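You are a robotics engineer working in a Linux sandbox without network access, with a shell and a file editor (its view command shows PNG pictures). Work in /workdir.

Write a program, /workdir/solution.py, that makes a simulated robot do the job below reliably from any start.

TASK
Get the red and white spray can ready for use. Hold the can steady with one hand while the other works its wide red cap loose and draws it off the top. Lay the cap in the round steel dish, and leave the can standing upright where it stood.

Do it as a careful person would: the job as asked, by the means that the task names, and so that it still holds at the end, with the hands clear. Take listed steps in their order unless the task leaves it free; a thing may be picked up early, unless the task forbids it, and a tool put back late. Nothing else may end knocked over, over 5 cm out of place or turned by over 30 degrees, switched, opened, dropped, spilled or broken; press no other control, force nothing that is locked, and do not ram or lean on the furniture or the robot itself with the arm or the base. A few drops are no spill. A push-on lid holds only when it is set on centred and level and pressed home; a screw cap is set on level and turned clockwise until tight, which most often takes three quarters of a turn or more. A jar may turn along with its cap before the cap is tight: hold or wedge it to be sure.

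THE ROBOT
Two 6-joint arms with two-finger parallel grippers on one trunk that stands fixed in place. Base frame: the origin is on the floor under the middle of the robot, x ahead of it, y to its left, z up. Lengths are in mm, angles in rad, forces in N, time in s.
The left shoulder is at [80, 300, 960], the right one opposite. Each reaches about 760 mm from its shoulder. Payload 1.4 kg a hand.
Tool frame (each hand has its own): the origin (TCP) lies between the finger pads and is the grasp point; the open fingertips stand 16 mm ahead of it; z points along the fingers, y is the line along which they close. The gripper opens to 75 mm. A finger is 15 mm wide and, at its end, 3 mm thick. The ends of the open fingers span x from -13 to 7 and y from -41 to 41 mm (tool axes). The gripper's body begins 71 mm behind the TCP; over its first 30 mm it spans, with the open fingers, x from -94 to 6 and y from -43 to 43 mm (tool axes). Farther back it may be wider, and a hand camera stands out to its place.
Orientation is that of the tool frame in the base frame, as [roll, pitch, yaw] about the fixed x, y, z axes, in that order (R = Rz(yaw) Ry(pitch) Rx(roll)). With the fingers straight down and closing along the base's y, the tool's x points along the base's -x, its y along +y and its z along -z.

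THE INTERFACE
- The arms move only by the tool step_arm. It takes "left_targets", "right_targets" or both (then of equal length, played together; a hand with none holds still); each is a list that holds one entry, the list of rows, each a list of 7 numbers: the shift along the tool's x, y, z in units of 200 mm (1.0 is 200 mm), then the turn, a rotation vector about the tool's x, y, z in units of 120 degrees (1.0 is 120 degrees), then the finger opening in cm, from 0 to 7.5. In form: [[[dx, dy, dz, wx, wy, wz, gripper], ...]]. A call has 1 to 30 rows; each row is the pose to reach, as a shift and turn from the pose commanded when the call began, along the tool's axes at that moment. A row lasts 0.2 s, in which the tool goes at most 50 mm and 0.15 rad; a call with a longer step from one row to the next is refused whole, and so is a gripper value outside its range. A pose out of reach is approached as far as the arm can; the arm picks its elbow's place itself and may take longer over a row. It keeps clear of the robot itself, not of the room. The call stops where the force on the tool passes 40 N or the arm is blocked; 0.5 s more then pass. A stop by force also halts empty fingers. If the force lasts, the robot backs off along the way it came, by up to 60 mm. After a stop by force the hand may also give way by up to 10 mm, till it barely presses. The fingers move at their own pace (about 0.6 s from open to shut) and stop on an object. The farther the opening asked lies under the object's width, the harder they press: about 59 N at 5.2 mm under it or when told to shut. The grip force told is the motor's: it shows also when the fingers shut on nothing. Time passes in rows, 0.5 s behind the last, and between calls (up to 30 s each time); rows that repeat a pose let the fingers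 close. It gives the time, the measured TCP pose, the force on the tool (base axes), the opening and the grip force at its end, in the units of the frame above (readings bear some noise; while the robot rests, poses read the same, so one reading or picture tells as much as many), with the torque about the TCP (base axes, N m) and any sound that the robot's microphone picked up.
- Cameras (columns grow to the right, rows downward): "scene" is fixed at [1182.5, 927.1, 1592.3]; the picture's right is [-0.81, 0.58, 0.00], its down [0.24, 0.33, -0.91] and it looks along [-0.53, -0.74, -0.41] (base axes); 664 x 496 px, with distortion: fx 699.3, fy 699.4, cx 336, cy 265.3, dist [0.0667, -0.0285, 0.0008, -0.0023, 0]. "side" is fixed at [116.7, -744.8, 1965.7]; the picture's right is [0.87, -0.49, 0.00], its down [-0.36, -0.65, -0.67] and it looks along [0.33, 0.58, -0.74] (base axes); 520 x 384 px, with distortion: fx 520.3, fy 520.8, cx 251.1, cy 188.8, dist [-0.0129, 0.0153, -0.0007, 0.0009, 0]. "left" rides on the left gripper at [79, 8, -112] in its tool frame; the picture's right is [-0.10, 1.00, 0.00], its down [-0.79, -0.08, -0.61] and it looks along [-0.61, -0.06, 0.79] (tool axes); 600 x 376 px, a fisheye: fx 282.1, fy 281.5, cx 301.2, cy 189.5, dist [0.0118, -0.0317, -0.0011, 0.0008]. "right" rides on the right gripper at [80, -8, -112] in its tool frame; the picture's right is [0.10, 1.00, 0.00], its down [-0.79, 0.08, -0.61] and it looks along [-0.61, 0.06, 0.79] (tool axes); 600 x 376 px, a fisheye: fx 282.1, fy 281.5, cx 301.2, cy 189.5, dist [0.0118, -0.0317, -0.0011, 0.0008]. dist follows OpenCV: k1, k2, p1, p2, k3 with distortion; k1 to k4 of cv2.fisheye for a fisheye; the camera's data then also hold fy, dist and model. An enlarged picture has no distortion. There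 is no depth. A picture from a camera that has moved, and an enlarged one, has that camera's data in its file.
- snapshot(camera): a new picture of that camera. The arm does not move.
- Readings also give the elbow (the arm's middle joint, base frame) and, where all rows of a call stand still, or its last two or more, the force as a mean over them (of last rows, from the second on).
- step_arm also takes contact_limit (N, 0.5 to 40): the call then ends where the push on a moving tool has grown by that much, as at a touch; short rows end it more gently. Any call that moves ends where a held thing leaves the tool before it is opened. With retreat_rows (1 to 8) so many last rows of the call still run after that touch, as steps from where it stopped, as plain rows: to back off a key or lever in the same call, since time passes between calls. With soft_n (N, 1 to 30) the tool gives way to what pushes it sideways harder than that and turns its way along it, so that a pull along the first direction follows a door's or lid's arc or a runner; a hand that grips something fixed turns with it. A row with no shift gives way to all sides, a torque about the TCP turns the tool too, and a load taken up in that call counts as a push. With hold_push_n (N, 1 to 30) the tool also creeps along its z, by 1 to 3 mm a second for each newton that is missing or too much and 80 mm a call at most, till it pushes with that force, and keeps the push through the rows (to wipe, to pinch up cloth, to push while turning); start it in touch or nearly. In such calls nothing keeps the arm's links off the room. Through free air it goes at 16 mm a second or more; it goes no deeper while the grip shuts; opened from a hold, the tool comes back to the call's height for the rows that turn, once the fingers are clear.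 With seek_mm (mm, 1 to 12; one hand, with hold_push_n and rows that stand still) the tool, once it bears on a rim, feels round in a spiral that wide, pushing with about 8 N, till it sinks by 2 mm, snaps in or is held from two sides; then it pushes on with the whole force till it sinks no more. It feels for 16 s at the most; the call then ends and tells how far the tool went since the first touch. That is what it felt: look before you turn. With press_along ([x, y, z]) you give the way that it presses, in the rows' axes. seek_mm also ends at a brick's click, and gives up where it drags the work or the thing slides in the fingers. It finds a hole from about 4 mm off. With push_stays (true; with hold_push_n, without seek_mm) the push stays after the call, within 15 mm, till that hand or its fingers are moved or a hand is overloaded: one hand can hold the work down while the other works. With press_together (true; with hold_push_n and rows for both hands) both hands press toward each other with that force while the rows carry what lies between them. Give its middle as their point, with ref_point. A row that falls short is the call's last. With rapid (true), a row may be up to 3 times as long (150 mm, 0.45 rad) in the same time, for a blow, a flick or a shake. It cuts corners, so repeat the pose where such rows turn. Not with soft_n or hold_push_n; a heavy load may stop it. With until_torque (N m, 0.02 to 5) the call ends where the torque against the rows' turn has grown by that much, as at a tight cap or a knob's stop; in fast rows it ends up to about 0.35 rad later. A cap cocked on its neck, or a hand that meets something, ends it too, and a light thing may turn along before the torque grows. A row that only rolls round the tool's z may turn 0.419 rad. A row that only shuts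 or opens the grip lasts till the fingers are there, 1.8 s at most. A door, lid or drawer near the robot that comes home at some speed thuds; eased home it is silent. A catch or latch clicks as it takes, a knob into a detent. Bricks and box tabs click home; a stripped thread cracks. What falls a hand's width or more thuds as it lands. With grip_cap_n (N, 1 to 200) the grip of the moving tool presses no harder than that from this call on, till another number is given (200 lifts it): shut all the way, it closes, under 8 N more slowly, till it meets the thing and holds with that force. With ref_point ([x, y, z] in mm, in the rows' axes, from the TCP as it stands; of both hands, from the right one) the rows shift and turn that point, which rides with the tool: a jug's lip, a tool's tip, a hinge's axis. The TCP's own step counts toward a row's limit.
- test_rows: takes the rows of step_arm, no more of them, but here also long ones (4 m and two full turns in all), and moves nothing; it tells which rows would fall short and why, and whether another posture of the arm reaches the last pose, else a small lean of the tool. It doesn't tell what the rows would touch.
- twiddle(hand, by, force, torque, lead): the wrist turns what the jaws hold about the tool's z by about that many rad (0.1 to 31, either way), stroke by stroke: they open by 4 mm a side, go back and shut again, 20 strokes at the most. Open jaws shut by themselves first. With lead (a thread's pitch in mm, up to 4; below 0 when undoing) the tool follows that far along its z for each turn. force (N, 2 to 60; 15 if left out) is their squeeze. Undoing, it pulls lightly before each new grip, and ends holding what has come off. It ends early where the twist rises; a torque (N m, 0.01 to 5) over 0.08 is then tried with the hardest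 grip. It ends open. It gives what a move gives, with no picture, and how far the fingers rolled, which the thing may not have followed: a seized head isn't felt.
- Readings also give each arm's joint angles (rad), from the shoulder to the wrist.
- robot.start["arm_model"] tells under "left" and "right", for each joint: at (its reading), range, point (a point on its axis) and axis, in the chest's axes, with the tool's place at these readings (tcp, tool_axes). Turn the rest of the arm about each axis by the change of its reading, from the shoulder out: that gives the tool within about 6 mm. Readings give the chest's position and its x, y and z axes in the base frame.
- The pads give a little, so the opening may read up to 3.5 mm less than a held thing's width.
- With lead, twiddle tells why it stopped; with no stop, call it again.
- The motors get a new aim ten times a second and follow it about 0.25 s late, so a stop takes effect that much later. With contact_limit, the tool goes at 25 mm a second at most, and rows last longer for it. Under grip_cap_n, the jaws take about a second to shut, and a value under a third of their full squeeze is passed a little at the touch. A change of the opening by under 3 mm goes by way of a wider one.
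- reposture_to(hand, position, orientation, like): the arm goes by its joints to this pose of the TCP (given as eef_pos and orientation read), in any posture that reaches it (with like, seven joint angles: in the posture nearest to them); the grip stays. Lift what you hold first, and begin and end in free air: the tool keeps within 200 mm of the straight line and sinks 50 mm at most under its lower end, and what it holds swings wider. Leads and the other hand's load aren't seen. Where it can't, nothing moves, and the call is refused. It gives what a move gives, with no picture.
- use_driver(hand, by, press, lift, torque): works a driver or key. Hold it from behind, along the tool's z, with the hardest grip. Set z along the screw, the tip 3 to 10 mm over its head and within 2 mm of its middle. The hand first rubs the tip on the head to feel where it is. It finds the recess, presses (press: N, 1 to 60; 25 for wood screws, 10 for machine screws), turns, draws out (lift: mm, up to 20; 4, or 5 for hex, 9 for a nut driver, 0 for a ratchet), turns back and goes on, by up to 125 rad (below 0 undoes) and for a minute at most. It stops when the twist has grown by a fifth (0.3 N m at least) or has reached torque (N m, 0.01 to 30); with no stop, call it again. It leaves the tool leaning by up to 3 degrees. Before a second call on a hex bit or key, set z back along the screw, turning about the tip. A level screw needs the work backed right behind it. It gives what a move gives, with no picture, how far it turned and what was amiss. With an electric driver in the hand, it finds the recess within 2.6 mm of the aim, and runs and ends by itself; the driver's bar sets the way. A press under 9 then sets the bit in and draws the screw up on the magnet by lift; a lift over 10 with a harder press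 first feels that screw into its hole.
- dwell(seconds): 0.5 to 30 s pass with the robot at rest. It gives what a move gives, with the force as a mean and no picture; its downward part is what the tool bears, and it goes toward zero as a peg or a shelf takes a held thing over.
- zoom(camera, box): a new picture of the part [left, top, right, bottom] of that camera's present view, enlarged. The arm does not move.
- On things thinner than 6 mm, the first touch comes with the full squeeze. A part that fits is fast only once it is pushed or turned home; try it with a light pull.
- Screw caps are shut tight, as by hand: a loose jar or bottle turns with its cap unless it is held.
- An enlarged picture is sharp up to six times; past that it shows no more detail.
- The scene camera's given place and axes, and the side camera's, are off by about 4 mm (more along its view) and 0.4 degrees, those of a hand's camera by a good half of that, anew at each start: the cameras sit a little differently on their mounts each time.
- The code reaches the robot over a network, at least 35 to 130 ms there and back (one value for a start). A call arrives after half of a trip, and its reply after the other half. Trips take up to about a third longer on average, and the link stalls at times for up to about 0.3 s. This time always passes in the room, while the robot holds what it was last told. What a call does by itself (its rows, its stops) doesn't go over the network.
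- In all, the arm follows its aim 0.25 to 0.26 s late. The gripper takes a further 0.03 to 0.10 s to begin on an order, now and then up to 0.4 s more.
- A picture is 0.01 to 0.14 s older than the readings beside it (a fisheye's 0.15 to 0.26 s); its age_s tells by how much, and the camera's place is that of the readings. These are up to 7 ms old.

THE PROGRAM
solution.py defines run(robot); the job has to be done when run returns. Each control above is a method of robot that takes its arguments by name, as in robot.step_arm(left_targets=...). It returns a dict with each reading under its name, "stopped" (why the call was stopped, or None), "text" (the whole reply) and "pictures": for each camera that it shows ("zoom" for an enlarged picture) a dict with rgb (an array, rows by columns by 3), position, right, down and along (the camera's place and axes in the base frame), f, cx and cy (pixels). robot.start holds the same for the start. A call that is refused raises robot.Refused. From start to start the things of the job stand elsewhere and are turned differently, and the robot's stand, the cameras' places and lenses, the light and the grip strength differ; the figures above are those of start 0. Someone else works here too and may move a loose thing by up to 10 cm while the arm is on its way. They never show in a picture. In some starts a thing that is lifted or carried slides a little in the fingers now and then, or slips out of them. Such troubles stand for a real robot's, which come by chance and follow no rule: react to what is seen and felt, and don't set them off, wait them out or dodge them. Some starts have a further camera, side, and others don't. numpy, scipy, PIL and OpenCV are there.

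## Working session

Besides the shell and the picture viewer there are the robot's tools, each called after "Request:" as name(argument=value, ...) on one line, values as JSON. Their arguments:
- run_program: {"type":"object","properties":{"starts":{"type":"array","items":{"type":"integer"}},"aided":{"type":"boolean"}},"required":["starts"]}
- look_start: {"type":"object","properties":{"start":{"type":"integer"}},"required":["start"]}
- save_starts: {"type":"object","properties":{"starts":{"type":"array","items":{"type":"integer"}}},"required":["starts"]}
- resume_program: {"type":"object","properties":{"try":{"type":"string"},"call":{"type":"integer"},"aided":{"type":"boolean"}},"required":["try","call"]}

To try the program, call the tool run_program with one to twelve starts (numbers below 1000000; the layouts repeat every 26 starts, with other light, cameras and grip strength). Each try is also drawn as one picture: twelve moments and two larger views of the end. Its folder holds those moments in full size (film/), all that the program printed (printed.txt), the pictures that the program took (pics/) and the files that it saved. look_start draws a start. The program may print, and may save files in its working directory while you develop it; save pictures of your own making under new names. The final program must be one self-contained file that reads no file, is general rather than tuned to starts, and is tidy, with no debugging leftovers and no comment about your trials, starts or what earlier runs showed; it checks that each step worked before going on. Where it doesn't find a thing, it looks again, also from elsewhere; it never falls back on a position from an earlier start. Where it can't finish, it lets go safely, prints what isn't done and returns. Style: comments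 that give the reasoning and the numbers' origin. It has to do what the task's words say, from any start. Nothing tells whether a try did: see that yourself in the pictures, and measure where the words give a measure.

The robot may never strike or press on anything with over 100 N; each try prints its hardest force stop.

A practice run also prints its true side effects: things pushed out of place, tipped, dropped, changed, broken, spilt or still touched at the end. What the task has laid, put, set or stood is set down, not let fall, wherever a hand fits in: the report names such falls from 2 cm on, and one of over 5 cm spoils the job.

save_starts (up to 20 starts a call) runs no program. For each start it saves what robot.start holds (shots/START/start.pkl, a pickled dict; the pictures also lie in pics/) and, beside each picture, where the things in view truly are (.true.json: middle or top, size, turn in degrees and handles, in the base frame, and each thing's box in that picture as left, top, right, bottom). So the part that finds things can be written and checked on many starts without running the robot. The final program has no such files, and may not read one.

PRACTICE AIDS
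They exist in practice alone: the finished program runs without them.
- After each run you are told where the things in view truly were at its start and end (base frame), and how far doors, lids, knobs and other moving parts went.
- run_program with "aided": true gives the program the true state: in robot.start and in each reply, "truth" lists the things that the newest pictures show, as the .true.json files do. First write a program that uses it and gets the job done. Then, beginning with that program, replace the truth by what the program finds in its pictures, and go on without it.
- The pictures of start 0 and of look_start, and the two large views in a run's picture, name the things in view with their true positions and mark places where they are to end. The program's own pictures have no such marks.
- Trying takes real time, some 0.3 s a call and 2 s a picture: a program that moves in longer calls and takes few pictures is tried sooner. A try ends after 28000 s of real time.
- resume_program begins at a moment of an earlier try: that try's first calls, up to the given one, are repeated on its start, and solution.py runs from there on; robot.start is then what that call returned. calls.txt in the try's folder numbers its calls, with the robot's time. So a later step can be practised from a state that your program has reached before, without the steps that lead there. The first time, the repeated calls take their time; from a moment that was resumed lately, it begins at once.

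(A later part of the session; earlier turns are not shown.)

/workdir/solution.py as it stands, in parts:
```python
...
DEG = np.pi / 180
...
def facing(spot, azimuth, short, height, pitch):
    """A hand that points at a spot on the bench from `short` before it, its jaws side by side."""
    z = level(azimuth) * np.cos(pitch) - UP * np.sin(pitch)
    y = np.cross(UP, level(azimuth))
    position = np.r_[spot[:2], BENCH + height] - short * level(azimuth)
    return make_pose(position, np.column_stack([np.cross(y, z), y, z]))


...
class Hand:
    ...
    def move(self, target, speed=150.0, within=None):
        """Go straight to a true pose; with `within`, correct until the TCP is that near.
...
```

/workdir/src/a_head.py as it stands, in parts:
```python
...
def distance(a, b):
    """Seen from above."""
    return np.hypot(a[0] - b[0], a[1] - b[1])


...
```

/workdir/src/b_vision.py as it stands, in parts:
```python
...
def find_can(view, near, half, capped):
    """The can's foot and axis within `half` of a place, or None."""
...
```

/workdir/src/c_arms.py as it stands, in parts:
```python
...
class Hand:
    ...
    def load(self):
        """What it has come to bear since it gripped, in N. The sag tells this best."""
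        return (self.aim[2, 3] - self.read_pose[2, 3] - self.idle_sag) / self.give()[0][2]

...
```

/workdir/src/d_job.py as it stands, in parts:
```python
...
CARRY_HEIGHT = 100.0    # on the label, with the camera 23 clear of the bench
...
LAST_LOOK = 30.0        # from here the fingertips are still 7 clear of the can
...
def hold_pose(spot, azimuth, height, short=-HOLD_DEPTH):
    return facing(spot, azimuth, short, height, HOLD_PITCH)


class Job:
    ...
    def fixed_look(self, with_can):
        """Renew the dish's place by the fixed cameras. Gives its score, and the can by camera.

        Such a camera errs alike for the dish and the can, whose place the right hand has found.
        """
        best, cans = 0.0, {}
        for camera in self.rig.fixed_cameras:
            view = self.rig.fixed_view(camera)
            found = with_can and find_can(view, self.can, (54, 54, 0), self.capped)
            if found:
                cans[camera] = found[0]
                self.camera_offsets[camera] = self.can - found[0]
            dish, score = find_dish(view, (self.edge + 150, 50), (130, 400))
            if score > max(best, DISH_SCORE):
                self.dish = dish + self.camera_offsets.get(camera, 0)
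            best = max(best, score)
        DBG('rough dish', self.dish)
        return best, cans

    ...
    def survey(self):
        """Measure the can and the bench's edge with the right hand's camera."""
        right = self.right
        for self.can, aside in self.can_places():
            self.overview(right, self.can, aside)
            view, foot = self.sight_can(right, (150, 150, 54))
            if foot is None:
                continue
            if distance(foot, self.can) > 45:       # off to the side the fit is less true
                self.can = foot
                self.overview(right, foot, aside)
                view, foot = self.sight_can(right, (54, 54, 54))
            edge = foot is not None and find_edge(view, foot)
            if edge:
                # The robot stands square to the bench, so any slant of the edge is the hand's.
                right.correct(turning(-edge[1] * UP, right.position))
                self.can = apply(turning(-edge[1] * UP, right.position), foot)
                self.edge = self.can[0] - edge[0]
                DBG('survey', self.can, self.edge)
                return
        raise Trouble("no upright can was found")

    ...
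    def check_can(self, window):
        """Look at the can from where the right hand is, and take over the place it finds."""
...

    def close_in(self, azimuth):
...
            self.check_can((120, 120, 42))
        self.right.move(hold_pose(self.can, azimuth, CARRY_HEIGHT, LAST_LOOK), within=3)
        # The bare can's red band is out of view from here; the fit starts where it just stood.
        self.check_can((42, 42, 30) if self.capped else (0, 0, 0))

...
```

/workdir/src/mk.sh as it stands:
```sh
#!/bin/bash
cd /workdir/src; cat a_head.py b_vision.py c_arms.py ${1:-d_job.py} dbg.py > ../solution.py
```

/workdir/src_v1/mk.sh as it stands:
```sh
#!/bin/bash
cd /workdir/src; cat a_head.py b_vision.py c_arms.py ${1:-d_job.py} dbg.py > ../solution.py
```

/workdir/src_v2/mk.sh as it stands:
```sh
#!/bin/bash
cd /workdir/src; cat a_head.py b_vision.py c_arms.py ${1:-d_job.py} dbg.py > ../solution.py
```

```bash
cd /workdir/src; python3 - <<'EOF'
p='d_job.py'; s=open(p).read()
old=s[s.index('    def close_in(self, azimuth):'):s.index("        self.right.move(hold_pose(self.can, azimuth, CARRY_HEIGHT, LAST_LOOK), within=3)")]
new='''    def close_in(self, azimuth):
        """Bring the right hand just before the can, by stages, in case someone has moved it."""
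        for short, height, pitch in ((150, 130, 35), (90, CARRY_HEIGHT + 5, 27)):
            self.right.move(facing(self.can, azimuth, short, height, pitch * DEG))
            self.check_can((120, 120, 42))
'''
s=s.replace(old,new); open(p,'w').write(s)
EOF
./mk.sh; grep -c DROP ../solution.py; grep -n "def close_in" -A 10 ../solution.py
```

```text
0
876:    def close_in(self, azimuth):
877-        """Bring the right hand just before the can, by stages, in case someone has moved it."""
878-        for short, height, pitch in ((150, 130, 35), (90, CARRY_HEIGHT + 5, 27)):
879-            self.right.move(facing(self.can, azimuth, short, height, pitch * DEG))
880-            self.check_can((120, 120, 42))
881-        self.right.move(hold_pose(self.can, azimuth, CARRY_HEIGHT, LAST_LOOK), within=3)
882-        # The bare can's red band is out of view from here; the fit starts where it just stood.
883-        self.check_can((42, 42, 30) if self.capped else (0, 0, 0))
884-
885-    def grip_can(self, azimuth, height):
886-        """From the last look: line up, slide the fingers round the can, sink and shut."""
```

Request:
run_program(starts=[100,101,102,103,104,105,106,107,108,109,110,112])

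```text
start 100: the program ran to its end; ended at 144 s after 126 calls; force stops 0; side effects: none; picture: runs/023_start100/film.png
truly, at the start (base frame, mm): penetrating oil can middle [613.0, -160.0, 1021.0], turned 82.0 degrees; parts dish top [618.0, 214.0, 954.0], turned -65.0 degrees; steel parts dish middle [618.0, 214.0, 961.0], turned -65.0 degrees; lid middle [613.0, -160.0, 1093.0], turned 82.0 degrees
truly, at the end (base frame, mm): penetrating oil can middle [611.0, -157.0, 1021.0], turned 83.0 degrees; parts dish top [618.0, 214.0, 954.0], turned -64.0 degrees; lid middle [618.0, 214.0, 977.0], turned 150.0 degrees; steel parts dish middle [618.0, 214.0, 961.0], turned -64.0 degrees
truly, parts that move: hex cover bolt turns from 0 (shut) to 180 (open) degrees: 0 at the start, 0 to 0 on the way, 0 at the end; shaft handwheel turns from 0 (shut) to 360 (open) degrees: -0 at the start, -0 to -0 on the way, -0 at the end; gearbox cover slides from -1 (shut) to 1 (open) mm: 0 at the start, 0 to 0 on the way, 0 at the end; slotted cover screw turns from 0 (shut) to 360 (open) degrees: 0 at the start, 0 to 0 on the way, 0 at the end; socket cap screw turns from 0 (shut) to 360 (open) degrees: 0 at the start, 0 to 0 on the way, 0 at the end

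start 101: the program ran to its end; ended at 157 s after 131 calls; force stops 0; side effects: none; picture: runs/023_start101/film.png
truly, at the start (base frame, mm): penetrating oil can middle [720.0, -77.0, 1021.0], turned -97.0 degrees; parts dish top [611.0, 95.0, 954.0], turned -133.0 degrees; steel parts dish middle [611.0, 95.0, 961.0], turned -133.0 degrees; lid middle [720.0, -77.0, 1093.0], turned -97.0 degrees
truly, at the end (base frame, mm): penetrating oil can middle [724.0, -72.0, 1021.0], turned -102.0 degrees; parts dish top [611.0, 95.0, 954.0], turned -133.0 degrees; lid middle [607.0, 94.0, 977.0], turned -58.0 degrees; steel parts dish middle [611.0, 95.0, 961.0], turned -133.0 degrees; orange flat screwdriver middle [830.0, -202.0, 953.0], turned -86.0 degrees; broad plastic scraper middle [826.0, -2.0, 942.0], turned -87.0 degrees
truly, parts that move: shaft handwheel turns from 0 (shut) to 360 (open) degrees: -0 at the start, -0 to -0 on the way, -0 at the end; hex cover bolt turns from 0 (shut) to 180 (open) degrees: 0 at the start, 0 to 0 on the way, 0 at the end; slotted cover screw turns from 0 (shut) to 360 (open) degrees: 0 at the start, 0 to 0 on the way, 0 at the end; gearbox cover slides from -1 (shut) to 1 (open) mm: 0 at the start, 0 to 0 on the way, 0 at the end

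start 102: the program ran to its end; ended at 162 s after 135 calls; force stops 0; side effects: none; picture: runs/023_start102/film.png
truly, at the start (base frame, mm): penetrating oil can middle [637.0, -246.0, 1021.0], turned -29.0 degrees; parts dish top [633.0, 151.0, 954.0], turned 41.0 degrees; steel parts dish middle [633.0, 151.0, 961.0], turned 41.0 degrees; lid middle [637.0, -246.0, 1093.0], turned -29.0 degrees; orange flat screwdriver middle [830.0, -252.0, 953.0], turned -86.0 degrees
truly, at the end (base frame, mm): penetrating oil can middle [639.0, -242.0, 1021.0], turned -27.0 degrees; parts dish top [633.0, 151.0, 954.0], turned 41.0 degrees; lid middle [627.0, 145.0, 977.0], turned 28.0 degrees; steel parts dish middle [633.0, 151.0, 961.0], turned 41.0 degrees; orange flat screwdriver middle [830.0, -252.0, 953.0], turned -86.0 degrees
truly, parts that move: hex cover bolt turns from 0 (shut) to 180 (open) degrees: 0 at the start, 0 to 0 on the way, 0 at the end; shaft handwheel turns from 0 (shut) to 360 (open) degrees: -0 at the start, -0 to -0 on the way, -0 at the end; gearbox cover slides from -1 (shut) to 1 (open) mm: 0 at the start, 0 to 0 on the way, 0 at the end; slotted cover screw turns from 0 (shut) to 360 (open) degrees: 0 at the start, 0 to 0 on the way, 0 at the end; socket cap screw turns from 0 (shut) to 360 (open) degrees: 0 at the start, 0 to 0 on the way, 0 at the end; filler pipe turns from 0 (shut) to 180 (open) degrees: 0 at the start, 0 to 0 on the way, 0 at the end

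start 103: the program ran to its end; ended at 153 s after 124 calls; force stops 0; side effects: none; picture: runs/023_start103/film.png
truly, at the start (base frame, mm): penetrating oil can middle [627.0, -90.0, 1021.0], turned -137.0 degrees; parts dish top [688.0, 126.0, 954.0], turned 110.0 degrees; steel parts dish middle [688.0, 126.0, 961.0], turned 110.0 degrees; lid middle [627.0, -90.0, 1093.0], turned -137.0 degrees
truly, at the end (base frame, mm): penetrating oil can middle [627.0, -87.0, 1021.0], turned -147.0 degrees; parts dish top [688.0, 126.0, 954.0], turned 110.0 degrees; lid middle [684.0, 121.0, 977.0], turned -84.0 degrees; steel parts dish middle [688.0, 126.0, 961.0], turned 110.0 degrees
truly, parts that move: shaft handwheel turns from 0 (shut) to 360 (open) degrees: -0 at the start, -0 to -0 on the way, -0 at the end; hex cover bolt turns from 0 (shut) to 180 (open) degrees: 0 at the start, 0 to 0 on the way, 0 at the end

start 104: the program ran to its end; ended at 165 s after 134 calls; force stops 0; side effects: none; picture: runs/023_start104/film.png
truly, at the start (base frame, mm): penetrating oil can middle [635.0, -134.0, 1021.0], turned 167.0 degrees; parts dish top [675.0, 209.0, 954.0], turned 128.0 degrees; steel parts dish middle [675.0, 209.0, 961.0], turned 128.0 degrees; lid middle [635.0, -134.0, 1093.0], turned 167.0 degrees
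truly, at the end (base frame, mm): penetrating oil can middle [634.0, -128.0, 1021.0], turned 166.0 degrees; parts dish top [675.0, 209.0, 954.0], turned 128.0 degrees; lid middle [666.0, 212.0, 977.0], turned -122.0 degrees; steel parts dish middle [675.0, 209.0, 961.0], turned 128.0 degrees
truly, parts that move: shaft handwheel turns from 0 (shut) to 360 (open) degrees: -0 at the start, -0 to -0 on the way, -0 at the end; hex cover bolt turns from 0 (shut) to 180 (open) degrees: 0 at the start, 0 to 0 on the way, 0 at the end

start 105: the program ran to its end; ended at 160 s after 129 calls; force stops 0; side effects: none; picture: runs/023_start105/film.png
truly, at the start (base frame, mm): penetrating oil can middle [684.0, -67.0, 1021.0], turned 47.0 degrees; parts dish top [645.0, 185.0, 954.0], turned -130.0 degrees; steel parts dish middle [645.0, 185.0, 961.0], turned -130.0 degrees; lid middle [684.0, -67.0, 1093.0], turned 47.0 degrees; orange flat screwdriver middle [830.0, -252.0, 953.0], turned -86.0 degrees
truly, at the end (base frame, mm): penetrating oil can middle [690.0, -65.0, 1021.0], turned 38.0 degrees; parts dish top [645.0, 185.0, 954.0], turned -130.0 degrees; lid middle [649.0, 186.0, 977.0], turned 87.0 degrees; steel parts dish middle [645.0, 185.0, 961.0], turned -130.0 degrees; orange flat screwdriver middle [830.0, -252.0, 953.0], turned -86.0 degrees; broad plastic scraper middle [826.0, -52.0, 942.0], turned -87.0 degrees
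truly, parts that move: shaft handwheel turns from 0 (shut) to 360 (open) degrees: -0 at the start, -0 to -0 on the way, -0 at the end; hex cover bolt turns from 0 (shut) to 180 (open) degrees: 0 at the start, 0 to 0 on the way, 0 at the end

start 106: the program ran to its end; ended at 79 s after 66 calls; force stops 0; side effects: none; picture: runs/023_start106/film.png
truly, at the start (base frame, mm): penetrating oil can middle [520.0, -81.0, 1021.0], turned -111.0 degrees; parts dish top [618.0, 107.0, 954.0], turned 173.0 degrees; lid middle [520.0, -81.0, 1093.0], turned -111.0 degrees; steel parts dish middle [618.0, 107.0, 961.0], turned 173.0 degrees
truly, at the end (base frame, mm): penetrating oil can middle [518.0, -85.0, 1021.0], turned -110.0 degrees; parts dish top [618.0, 107.0, 954.0], turned 173.0 degrees; lid middle [610.0, 109.0, 977.0], turned -72.0 degrees; steel parts dish middle [618.0, 107.0, 961.0], turned 173.0 degrees
truly, parts that move: shaft handwheel turns from 0 (shut) to 360 (open) degrees: -0 at the start, -0 to -0 on the way, -0 at the end; hex cover bolt turns from 0 (shut) to 180 (open) degrees: 0 at the start, 0 to 0 on the way, 0 at the end

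start 107: the program ran to its end; ended at 147 s after 122 calls; force stops 0; side effects: none; picture: runs/023_start107/film.png
truly, at the start (base frame, mm): penetrating oil can middle [676.0, -162.0, 1021.0], turned -124.0 degrees; parts dish top [613.0, 65.0, 954.0], turned -24.0 degrees; steel parts dish middle [613.0, 65.0, 961.0], turned -24.0 degrees; lid middle [676.0, -162.0, 1093.0], turned -124.0 degrees
truly, at the end (base frame, mm): penetrating oil can middle [682.0, -159.0, 1021.0], turned -136.0 degrees; parts dish top [613.0, 65.0, 954.0], turned -24.0 degrees; lid middle [605.0, 71.0, 977.0], turned -79.0 degrees; steel parts dish middle [613.0, 65.0, 961.0], turned -24.0 degrees; orange flat screwdriver middle [830.0, -202.0, 953.0], turned -86.0 degrees
truly, parts that move: shaft handwheel turns from 0 (shut) to 360 (open) degrees: -0 at the start, -0 to -0 on the way, -0 at the end; hex cover bolt turns from 0 (shut) to 180 (open) degrees: 0 at the start, 0 to 0 on the way, 0 at the end; gearbox cover slides from -1 (shut) to 1 (open) mm: 0 at the start, 0 to 0 on the way, 0 at the end; slotted cover screw turns from 0 (shut) to 360 (open) degrees: 0 at the start, 0 to 0 on the way, 0 at the end; socket cap screw turns from 0 (shut) to 360 (open) degrees: 0 at the start, 0 to 0 on the way, 0 at the end; filler pipe turns from 0 (shut) to 180 (open) degrees: 0 at the start, 0 to 0 on the way, 0 at the end
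The can slipped in the fingers.

start 108: the program ran to its end; ended at 189 s after 160 calls; force stops 0; side effects: none; picture: runs/023_start108/film.png
truly, at the start (base frame, mm): penetrating oil can middle [591.0, -250.0, 1021.0], turned 90.0 degrees; parts dish top [625.0, 156.0, 954.0], turned 180.0 degrees; steel parts dish middle [625.0, 156.0, 961.0], turned 180.0 degrees; lid middle [591.0, -250.0, 1093.0], turned 90.0 degrees
truly, at the end (base frame, mm): penetrating oil can middle [591.0, -253.0, 1021.0], turned 93.0 degrees; parts dish top [625.0, 156.0, 954.0], turned 180.0 degrees; lid middle [624.0, 161.0, 977.0], turned 141.0 degrees; steel parts dish middle [625.0, 156.0, 961.0], turned 180.0 degrees
truly, parts that move: hex cover bolt turns from 0 (shut) to 180 (open) degrees: 0 at the start, 0 to 0 on the way, 0 at the end; shaft handwheel turns from 0 (shut) to 360 (open) degrees: -0 at the start, -0 to -0 on the way, -0 at the end; socket cap screw turns from 0 (shut) to 360 (open) degrees: 0 at the start, 0 to 0 on the way, 0 at the end; gearbox cover slides from -1 (shut) to 1 (open) mm: 0 at the start, 0 to 0 on the way, 0 at the end; slotted cover screw turns from 0 (shut) to 360 (open) degrees: 0 at the start, 0 to 0 on the way, 0 at the end; filler pipe turns from 0 (shut) to 180 (open) degrees: 0 at the start, 0 to 0 on the way, 0 at the end
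Trouble: a move was stopped (stopped in row 3 (right hand): the held thing left the tool; the commanded pose is now the measured one).

start 109: the program ran to its end; ended at 137 s after 115 calls; force stops 0; side effects: none; picture: runs/023_start109/film.png
truly, at the start (base frame, mm): penetrating oil can middle [565.0, -143.0, 1021.0], turned 155.0 degrees; parts dish top [627.0, 146.0, 954.0], turned 103.0 degrees; steel parts dish middle [627.0, 146.0, 961.0], turned 103.0 degrees; lid middle [565.0, -143.0, 1093.0], turned 155.0 degrees
truly, at the end (base frame, mm): penetrating oil can middle [554.0, -113.0, 1021.0], turned 154.0 degrees; parts dish top [627.0, 146.0, 954.0], turned 103.0 degrees; lid middle [628.0, 148.0, 977.0], turned -157.0 degrees; steel parts dish middle [627.0, 146.0, 961.0], turned 103.0 degrees
truly, parts that move: shaft handwheel turns from 0 (shut) to 360 (open) degrees: -0 at the start, -0 to -0 on the way, -0 at the end; hex cover bolt turns from 0 (shut) to 180 (open) degrees: 0 at the start, 0 to 0 on the way, 0 at the end; slotted cover screw turns from 0 (shut) to 360 (open) degrees: 0 at the start, 0 to 0 on the way, 0 at the end; gearbox cover slides from -1 (shut) to 1 (open) mm: 0 at the start, 0 to 0 on the way, 0 at the end

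start 110: the program ran to its end; ended at 154 s after 129 calls; force stops 0; side effects: none; picture: runs/023_start110/film.png
truly, at the start (base frame, mm): penetrating oil can middle [524.0, -246.0, 1021.0], turned -56.0 degrees; parts dish top [570.0, 34.0, 954.0], turned -138.0 degrees; lid middle [524.0, -246.0, 1093.0], turned -56.0 degrees; steel parts dish middle [570.0, 34.0, 961.0], turned -138.0 degrees
truly, at the end (base frame, mm): penetrating oil can middle [525.0, -244.0, 1021.0], turned -57.0 degrees; parts dish top [570.0, 34.0, 954.0], turned -138.0 degrees; lid middle [564.0, 43.0, 977.0], turned -6.0 degrees; steel parts dish middle [570.0, 34.0, 961.0], turned -138.0 degrees
truly, parts that move: hex cover bolt turns from 0 (shut) to 180 (open) degrees: 0 at the start, 0 to 0 on the way, 0 at the end; shaft handwheel turns from 0 (shut) to 360 (open) degrees: -0 at the start, -0 to -0 on the way, -0 at the end; socket cap screw turns from 0 (shut) to 360 (open) degrees: 0 at the start, 0 to 0 on the way, 0 at the end; gearbox cover slides from -1 (shut) to 1 (open) mm: 0 at the start, 0 to 0 on the way, 0 at the end; filler pipe turns from 0 (shut) to 180 (open) degrees: 0 at the start, 0 to 0 on the way, 0 at the end

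start 112: the program ran to its end; ended at 189 s after 151 calls; force stops 0; side effects: none; picture: runs/023_start112/film.png
truly, at the start (base frame, mm): penetrating oil can middle [607.0, -279.0, 1021.0], turned -166.0 degrees; parts dish top [662.0, 73.0, 954.0], turned -81.0 degrees; lid middle [607.0, -279.0, 1093.0], turned -166.0 degrees; steel parts dish middle [662.0, 73.0, 961.0], turned -81.0 degrees; orange flat screwdriver middle [830.0, -252.0, 953.0], turned -86.0 degrees
truly, at the end (base frame, mm): penetrating oil can middle [610.0, -275.0, 1021.0], turned -167.0 degrees; parts dish top [662.0, 73.0, 954.0], turned -81.0 degrees; lid middle [666.0, 68.0, 977.0], turned -111.0 degrees; steel parts dish middle [662.0, 73.0, 961.0], turned -81.0 degrees
truly, parts that move: hex cover bolt turns from 0 (shut) to 180 (open) degrees: 0 at the start, 0 to 0 on the way, 0 at the end; shaft handwheel turns from 0 (shut) to 360 (open) degrees: -0 at the start, -0 to -0 on the way, -0 at the end; socket cap screw turns from 0 (shut) to 360 (open) degrees: 0 at the start, 0 to 0 on the way, 0 at the end; gearbox cover slides from -1 (shut) to 1 (open) mm: 0 at the start, 0 to 0 on the way, 0 at the end; slotted cover screw turns from 0 (shut) to 360 (open) degrees: 0 at the start, 0 to 0 on the way, 0 at the end; filler pipe turns from 0 (shut) to 180 (open) degrees: 0 at the start, 0 to 0 on the way, 0 at the end
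Trouble: a move was stopped (stopped in row 4 (right hand): the held thing left the tool; the commanded pose is now the measured one).
```

```bash
cd /workdir; python3 dev/sum.py 023 | cut -c1-150; grep -E '^(snap|can |sight|survey|plan|home|load|rough|TROUBLE)' runs/023_start109/log.txt | sed -E 's/ w7[45].*lead\[[^]]*\]//' | cut -c1-150 | head -64
```

```text
start100 | tilt- q0.69 pull 2.40 | carries 2 | home 89,3 | Ldish 0.60 | in 1.00
start101 | tilt- q0.82 pull 2.40 | carries 2 | home 129,6 | Ldish 0.59 | in 1.00
start102 | tilt- q0.74 pull 2.40 | carries 2 | home 176,5 | Ldish 0.62 | in 1.00
start103 | tilt- q0.70 pull 4.80 | carries 2 | home 72,2 | Ldish 0.59 | in 1.00
start104 | tilt- q0.69 pull 2.40 | carries 2 | home 143,5 | Ldish 0.56 | in 0.96
start105 | tilt- q0.75 pull 3.60 | carries 2 | home 92,7 | Ldish 0.58 | in 1.00
start106 | tilt- q0.79 pull 4.80 | carries 0 | home 5 | Ldish 0.57 | in 1.00
start107 | tilt- q0.77 pull 6.00 | carries 2 | home 111,7 | Ldish 0.55 | in 1.00
start108 | tilt- q0.68 pull 1.20 | carries 3 | home 207,157,3 | Ldish 0.59 | in 1.00 | !! stopped in row 3 (right hand): the held thing left the tool;
start109 | tilt- q0.75 pull 3.60 | carries 2 | home 11,4 | Ldish 0.53 | in 0.99
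start110 | tilt- q0.76 pull 3.60 | carries 2 | home 133,2 | Ldish 0.59 | in 1.00
start112 | tilt- q0.72 pull 4.80 | carries 3 | home 224,229,5 | Ldish 0.60 | in 1.00 | !! stopped in row 4 (right hand): the held thing left the tool;
snap 1 side ()
can 0.79 0.93 [559.93 -144.2 940. ] [-0. -0. 1.] [560. -144. 940.]
snap 2 right ()
can 0.93 0.76 [565.99 -148.46 931.99] [0.03 0.02 1. ] [559.93 -150.2 940. ]
sight t4 r [346.9 -210.5 1122.4] [17.2 50.5 0.7] [571.43 -145.66 940. ] [-0.35 0. -0.45] [-0.28 -1.85 0.21]
survey [570.26 -141.75 940. ] 486.26
snap 3 side ()
can 0.57 0.74 [559.7 -143.92 940. ] [-0. -0. 1.] [576.26 -135.75 940. ]
can 0.33 0.78 [559.78 -143.93 940. ] [-0. -0. 1.] [600.26 -117.75 940. ]
snap 4 scene ()
can 0.83 0.69 [557.82 -129.2 940. ] [-0. 0. 1.] [558.26 -135.75 940. ]
can 0.57 0.70 [558.15 -130.04 940. ] [0. 0. 1.] [576.26 -159.75 940. ]
can 0.52 0.74 [557.07 -128.39 940. ] [-0. 0. 1.] [546.26 -105.75 940. ]
can 0.23 0.71 [557.8 -129.54 940. ] [0. 0. 1.] [582.26 -189.75 940. ]
rough dish [632.96 142.64 940. ]
plan (152.56 [548.26 -117.75 940. ] 0.52)
snap 5 right ()
can 0.89 0.89 [569.72 -142.85 938.86] [0.01 0. 1. ] [570.26 -141.75 940. ]
sight t9 r [427.8 -185.1 1075. ] [17.6 33.4 -0.1] [571.35 -142.54 940. ] [0.19 0. -0.06] [-0.85 -2.54 -0.64]
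snap 6 right ()
can 0.77 0.92 [570.92 -144.57 939.67] [-0. -0. 1.] [571.35 -142.54 940. ]
sight t10 r [485.7 -169. 1045.9] [17.1 27.4 -0.3] [570.58 -144.89 940. ] [-0.4 0. -0.4] [-0.8 -2.32 -0.74]
snap 7 right ()
can 0.65 0.89 [573.16 -144.7 938.38] [-0.02 -0. 1. ] [570.58 -144.89 934. ]
sight t12 r [542.8 -154.4 1043.8] [16.9 11. 0.1] [571.19 -145. 940. ] [-2.55 0.02 -0.86] [-0.82 -1.22 -0.59]
snap 8 side ()
snap 9 scene ()
rough dish [628.67 140.68 940. ]
plan (452.56 [549.19 -121. 940. ] 0.52)
load t20 r [573.8 -143.8 1039.5] [17.3 10.3 -0. ] w64.9 F[-3 0 -4] lead[6 2 32] 4.79
snap 10 right ()
can 0.94 0.90 [549.05 -122.31 939.86] [0.01 -0. 1. ] [549.19 -121. 940. ]
sight t37 r [340.5 -198.1 1120.2] [20.3 50.4 -0.7] [551.62 -123.12 940. ] [-1.03 0.03 1.11] [-0.41 -1.89 -0.91]
survey [551.62 -123.12 940. ] 487.62
snap 11 side ()
can 0.47 0.71 [538.79 -123.83 940. ] [-0. -0. 1.] [551.62 -117.12 940. ]
can 0.41 0.72 [538.83 -123.8 940. ] [-0. -0. 1.] [575.62 -99.12 940. ]
can 0.27 0.72 [538.93 -123.76 940. ] [-0. -0. 1.] [527.62 -135.12 940. ]
can 0.24 0.26 [571.2 -74.41 940. ] [0. -0. 1.] [551.62 -75.12 940. ]
snap 12 scene ()
can 0.84 0.58 [535.7 -107.34 940. ] [0. 0. 1.] [539.62 -117.12 940. ]
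can 0.57 0.52 [536.05 -107.78 940. ] [-0. 0. 1.] [551.62 -147.12 940. ]
can 0.52 0.55 [535.87 -107.44 940. ] [0. 0. 1.] [527.62 -87.12 940. ]
rough dish [634.54 140.22 940. ]
plan (20.00 [551.62 -123.12 940. ] 0.52)
snap 13 right ()
can 0.81 0.75 [550.99 -122.12 937.67] [0.01 0.01 1. ] [581.62 -111.12 940. ]
sight t41 r [420.7 -198.7 1075.5] [28.8 34.3 -0.4] [552.33 -121.14 940. ] [-1.42 0.03 0.82] [-0.47 -2.58 -0.84]
snap 14 right ()
can 0.82 0.87 [551.09 -120.04 940.38] [0. -0. 1.] [576.33 -109.14 946. ]
sight t43 r [475.7 -167.6 1044.2] [30.2 27. -0.3] [551.17 -120.45 940. ] [-1.2 0.03 0.94] [-0.36 -2.51 -1.03]
snap 15 right ()
can 0.73 0.84 [554.69 -120. 940.19] [-0.02 -0.01 1. ] [563.17 -114.45 952. ]
sight t45 r [525.6 -134.9 1042. ] [30.2 11.6 0.1] [552.18 -121.38 940. ] [-1.87 0.04 0.79] [-0.35 -0.89 -1. ]
snap 16 left ()
can 0.93 0.80 [560. -133.32 945.94] [-0.03 -0.01 1. ] [558.18 -139.38 946. ]
sight t56 l [464.3 -3.8 1125.6] [-50.1 21.2 -1.7] [552.18 -121.38 940. ] [8.46 6.23 -9.78] [0.48 0.63 -1.28]
snap 17 left ()
can 0.63 0.96 [551.72 -118.93 941.87] [0. -0.01 1. ] [558.18 -127.38 946. ]
sight t58 l [532. -100.3 1128.5] [-50.6 9.4 -0.2] [552.18 -121.38 940. ] [10.34 6. -8.59] [0.53 0.23 -1.59]
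snap 18 left ()
snap 19 left ()
snap 20 left ()
snap 21 right ()
```

View /workdir/runs/023_start109/film.png

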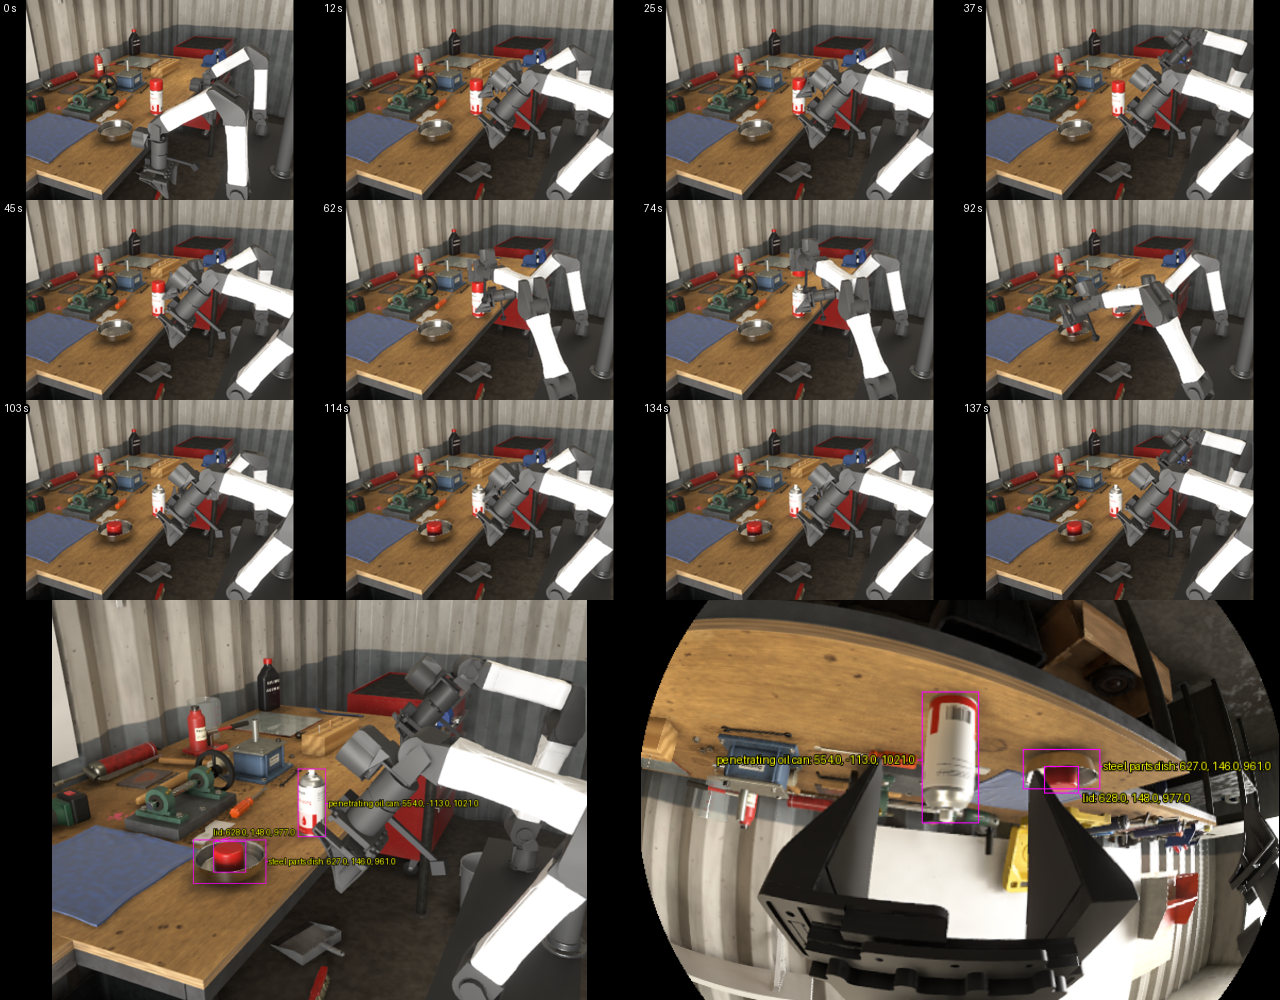

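```bash
cd /workdir; grep -E '^(snap|can |survey|home|load|TROUBLE)' runs/023_start109/log.txt | sed -E 's/ w7[45].*lead\[[^]]*\]//' | cut -c1-170 | awk '/snap 21/{c=1} c'; python3 - <<'EOF'
import pickle,glob,numpy as np
P=[]
for f in sorted(glob.glob('/workdir/runs/023_*/s0[1-5]_scene.pkl')):
    p=pickle.load(open(f,'rb'))['pictures']['scene']; P.append((f.split('/')[-2],np.round(p['position']),np.round(p['along'],2),round(p['f']),p['rgb'].shape))
for p in dict((x[0],x) for x in P).values(): print(*p)
EOF
```

```text
snap 21 right ()
can 0.98 0.87 [543.59 -125.2 941.02] [-0.02 -0.01 1. ] [570.18 -115.38 922. ]
survey [540.83 -129.75 940. ] 478.83
snap 22 side ()
can 0.56 0.73 [538.31 -123.08 940. ] [-0. -0. 1.] [540.83 -123.75 940. ]
snap 23 scene ()
can 0.37 0.57 [535.89 -108.9 940. ] [0. 0. 1.] [540.83 -117.75 940. ]
can 0.35 0.60 [561.56 -162.28 940. ] [0. -0. 1.] [558.83 -159.75 940. ]
home [-8.49 -6.52 0. ] ([-21.47 20.85 0. ] [4.49 -33.89 0. ]) [-29.43 12. 0. ] 12.78
snap 24 right ()
can 0.97 0.80 [544.93 -126.48 938.07] [0.02 0. 1. ] [564.83 -111.75 928. ]
snap 25 right ()
can 0.98 0.83 [547.23 -123.22 940.17] [-0. -0. 1.] [559.82 -114.38 934. ]
snap 26 right ()
can 0.49 0.77 [546.05 -123.18 939.82] [0.01 0. 1. ] [546.69 -123.6 940. ]
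load t119 r [550.1 -122. 1044.2] [30. 10.5 0. ] w64.9 F[-3 -1 -4] lead[6 3 31] 4.79
snap 27 right ()
can 0.97 0.89 [555.94 -122.42 944.21] [-0.04 0. 1. ] [585.65 -110.39 922. ]
survey [549.41 -122.01 940. ] 477.41
snap 28 side ()
can 0.56 0.77 [549.46 -114.24 940. ] [-0. -0. 1.] [549.41 -110.01 940. ]
snap 29 scene ()
can 0.56 0.56 [547.06 -100.59 940. ] [0. 0. 1.] [549.41 -104.01 940. ]
can 0.33 0.61 [572.84 -151.9 940. ] [0. 0. 1.] [579.41 -158.01 940. ]
home [2.73 3.09 -0. ] ([-10.32 29.69 -0. ] [15.77 -23.51 0. ]) [-20.85 19.74 -0. ] 0.00
023_start100 [1214.  460. 1293.] [-0.84 -0.5  -0.21] 691 (496, 664, 3)
023_start101 [1149.  558. 1401.] [-0.72 -0.61 -0.33] 699 (496, 664, 3)
023_start102 [1186.  542. 1287.] [-0.77 -0.61 -0.2 ] 699 (496, 664, 3)
023_start103 [ 996.  674. 1445.] [-0.57 -0.72 -0.39] 673 (496, 664, 3)
023_start104 [1072.  614. 1447.] [-0.64 -0.65 -0.4 ] 655 (496, 664, 3)
023_start105 [ 750.  822. 1297.] [-0.25 -0.94 -0.23] 676 (496, 664, 3)
023_start106 [1147.  972. 1378.] [-0.62 -0.75 -0.23] 699 (496, 664, 3)
023_start107 [1202.  513. 1310.] [-0.79 -0.57 -0.22] 699 (496, 664, 3)
023_start108 [1130.  470. 1436.] [-0.75 -0.54 -0.38] 667 (496, 664, 3)
023_start109 [  20. 1044. 1542.] [ 0.37 -0.84 -0.4 ] 699 (496, 664, 3)
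023_start110 [1082.  479. 1464.] [-0.75 -0.54 -0.39] 699 (496, 664, 3)
023_start112 [ 420.  777. 1449.] [ 0.13 -0.93 -0.36] 699 (496, 664, 3)
```

```bash
cd /workdir; cat > dev/homes.py <<'EOF'
import glob,re,sys,numpy as np
D=[];N=[0,0,0];two=[]
for d in sorted(glob.glob('/workdir/runs/0*_*')):
    n=int(d.split('/')[-1][:3])
    if not int(sys.argv[1])<=n<=int(sys.argv[2]) or n in(21,22): continue
    try: L=open(d+'/log.txt').read().split('\n')
    except: continue
    for l in L:
        if l.startswith('home'):
            v=[np.array(x.split(),float)[:2] for x in re.findall(r'\[([^\]]*)\]',l)]
            N[len(v)-2]+=1
            if len(v)==2: print('hand only',d.split('/')[-1],v[0])
            if len(v)==4: two.append(np.linalg.norm(v[1]-v[2]))
            for x in v[1:-1]:
                e=np.linalg.norm(x-v[-1]); D.append(e)
                if e>17: print(d.split('/')[-1],x,v[-1])
print('cams 0/1/2',N,'fixed vs hand',np.percentile(D,[50,90,97,100]).round(1),'two cams',np.percentile(two,[50,90,97,100]).round(1))
EOF
python3 dev/homes.py 17 23
```

```text
017_start26 [ -5.23 143.89] [-23.   139.54]
017_start26 [ -5.8  143.48] [-23.   139.54]
017_start26 [-6.78  2.48] [-31.12  -6.33]
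017_start26 [-7.89  0.79] [-31.12  -6.33]
017_start42 [-46.27  -9.99] [-63.99 -22.44]
017_start42 [-46.07  -9.79] [-63.99 -22.44]
017_start42 [-0.74 -2.61] [-24.21 -19.77]
017_start42 [-0.4 -2.9] [-24.21 -19.77]
018_start20 [-22.85 129.33] [-41.31 121.45]
018_start20 [-24.54 130.41] [-41.31 121.45]
018_start20 [0.93 0.4 ] [-20.02  -1.71]
018_start20 [-0.7  2.5] [-20.02  -1.71]
018_start24 [-51.92 176.8 ] [-62.81 159.49]
018_start24 [-3.39 -3.3 ] [-20.07 -10.99]
018_start24 [-3.78 -3.4 ] [-20.07 -10.99]
019_start15 [-3.47 -0.65] [-19.31  -9.57]
019_start30 [  4.09 213.49] [ -8.   197.82]
019_start32 [-9.57 -1.15] [-28.13  -4.11]
019_start32 [-10.62  -2.29] [-28.13  -4.11]
020_start69 [4.73 2.39] [-11.66  -5.81]
023_start101 [-123.84   30.96] [-139.12   23.3 ]
023_start101 [4.28 5.17] [-13.11  -2.85]
023_start101 [3.66 4.65] [-13.11  -2.85]
023_start102 [2.66 4.43] [-14.36   0.28]
023_start102 [2.5  4.66] [-14.36   0.28]
023_start104 [  3.55 143.54] [-27.95 130.01]
023_start104 [  2.18 143.19] [-27.95 130.01]
023_start104 [-0.41  5.74] [-19.68  -4.39]
023_start104 [-1.48  4.76] [-19.68  -4.39]
023_start105 [-89.84  18.92] [-107.38   12.76]
023_start105 [6.3  2.81] [-16.09  -8.99]
023_start108 [  7.27 208.41] [ -0.66 193.06]
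023_start109 [  4.49 -33.89] [-29.43  12.  ]
023_start109 [ 15.77 -23.51] [-20.85  19.74]
023_start110 [ 25.88 132.61] [  2.2  126.33]
023_start110 [ 24.4  129.62] [  2.2  126.33]
023_start110 [2.14 2.33] [-17.09   0.4 ]
023_start110 [0.68 0.74] [-17.09   0.4 ]
cams 0/1/2 [0, 12, 74] fixed vs hand [12.5 20.4 29.1 57.1] two cams [ 1.3  6.2 13.1 60.6]
```

```bash
cd /workdir/src; python3 - <<'EOF'
p='d_job.py'; s=open(p).read()
s=s.replace('''        """Measure the can and the bench's edge with the right hand's camera."""
        right = self.right
''','''        """Measure the can and the bench's edge with the right hand's camera.

        What was learnt in other postures is dropped, so that all surveys err alike.
        """
        right = self.right
        right.error = np.eye(4)
''')
s=s.replace('''            found = with_can and find_can(view, self.can, (54, 54, 0), self.capped)
            if found:
''','''            # Once a camera is matched, a fit far from the hand's is a false one.
            near = self.can - self.camera_offsets.get(camera, 0)
            half = 24 if camera in self.camera_offsets else 54
            found = with_can and find_can(view, near, (half, half, 0), self.capped)
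            if found and distance(found[0], near) < half:
''')
open(p,'w').write(s)
EOF
./mk.sh
```

```text
(no output)
```

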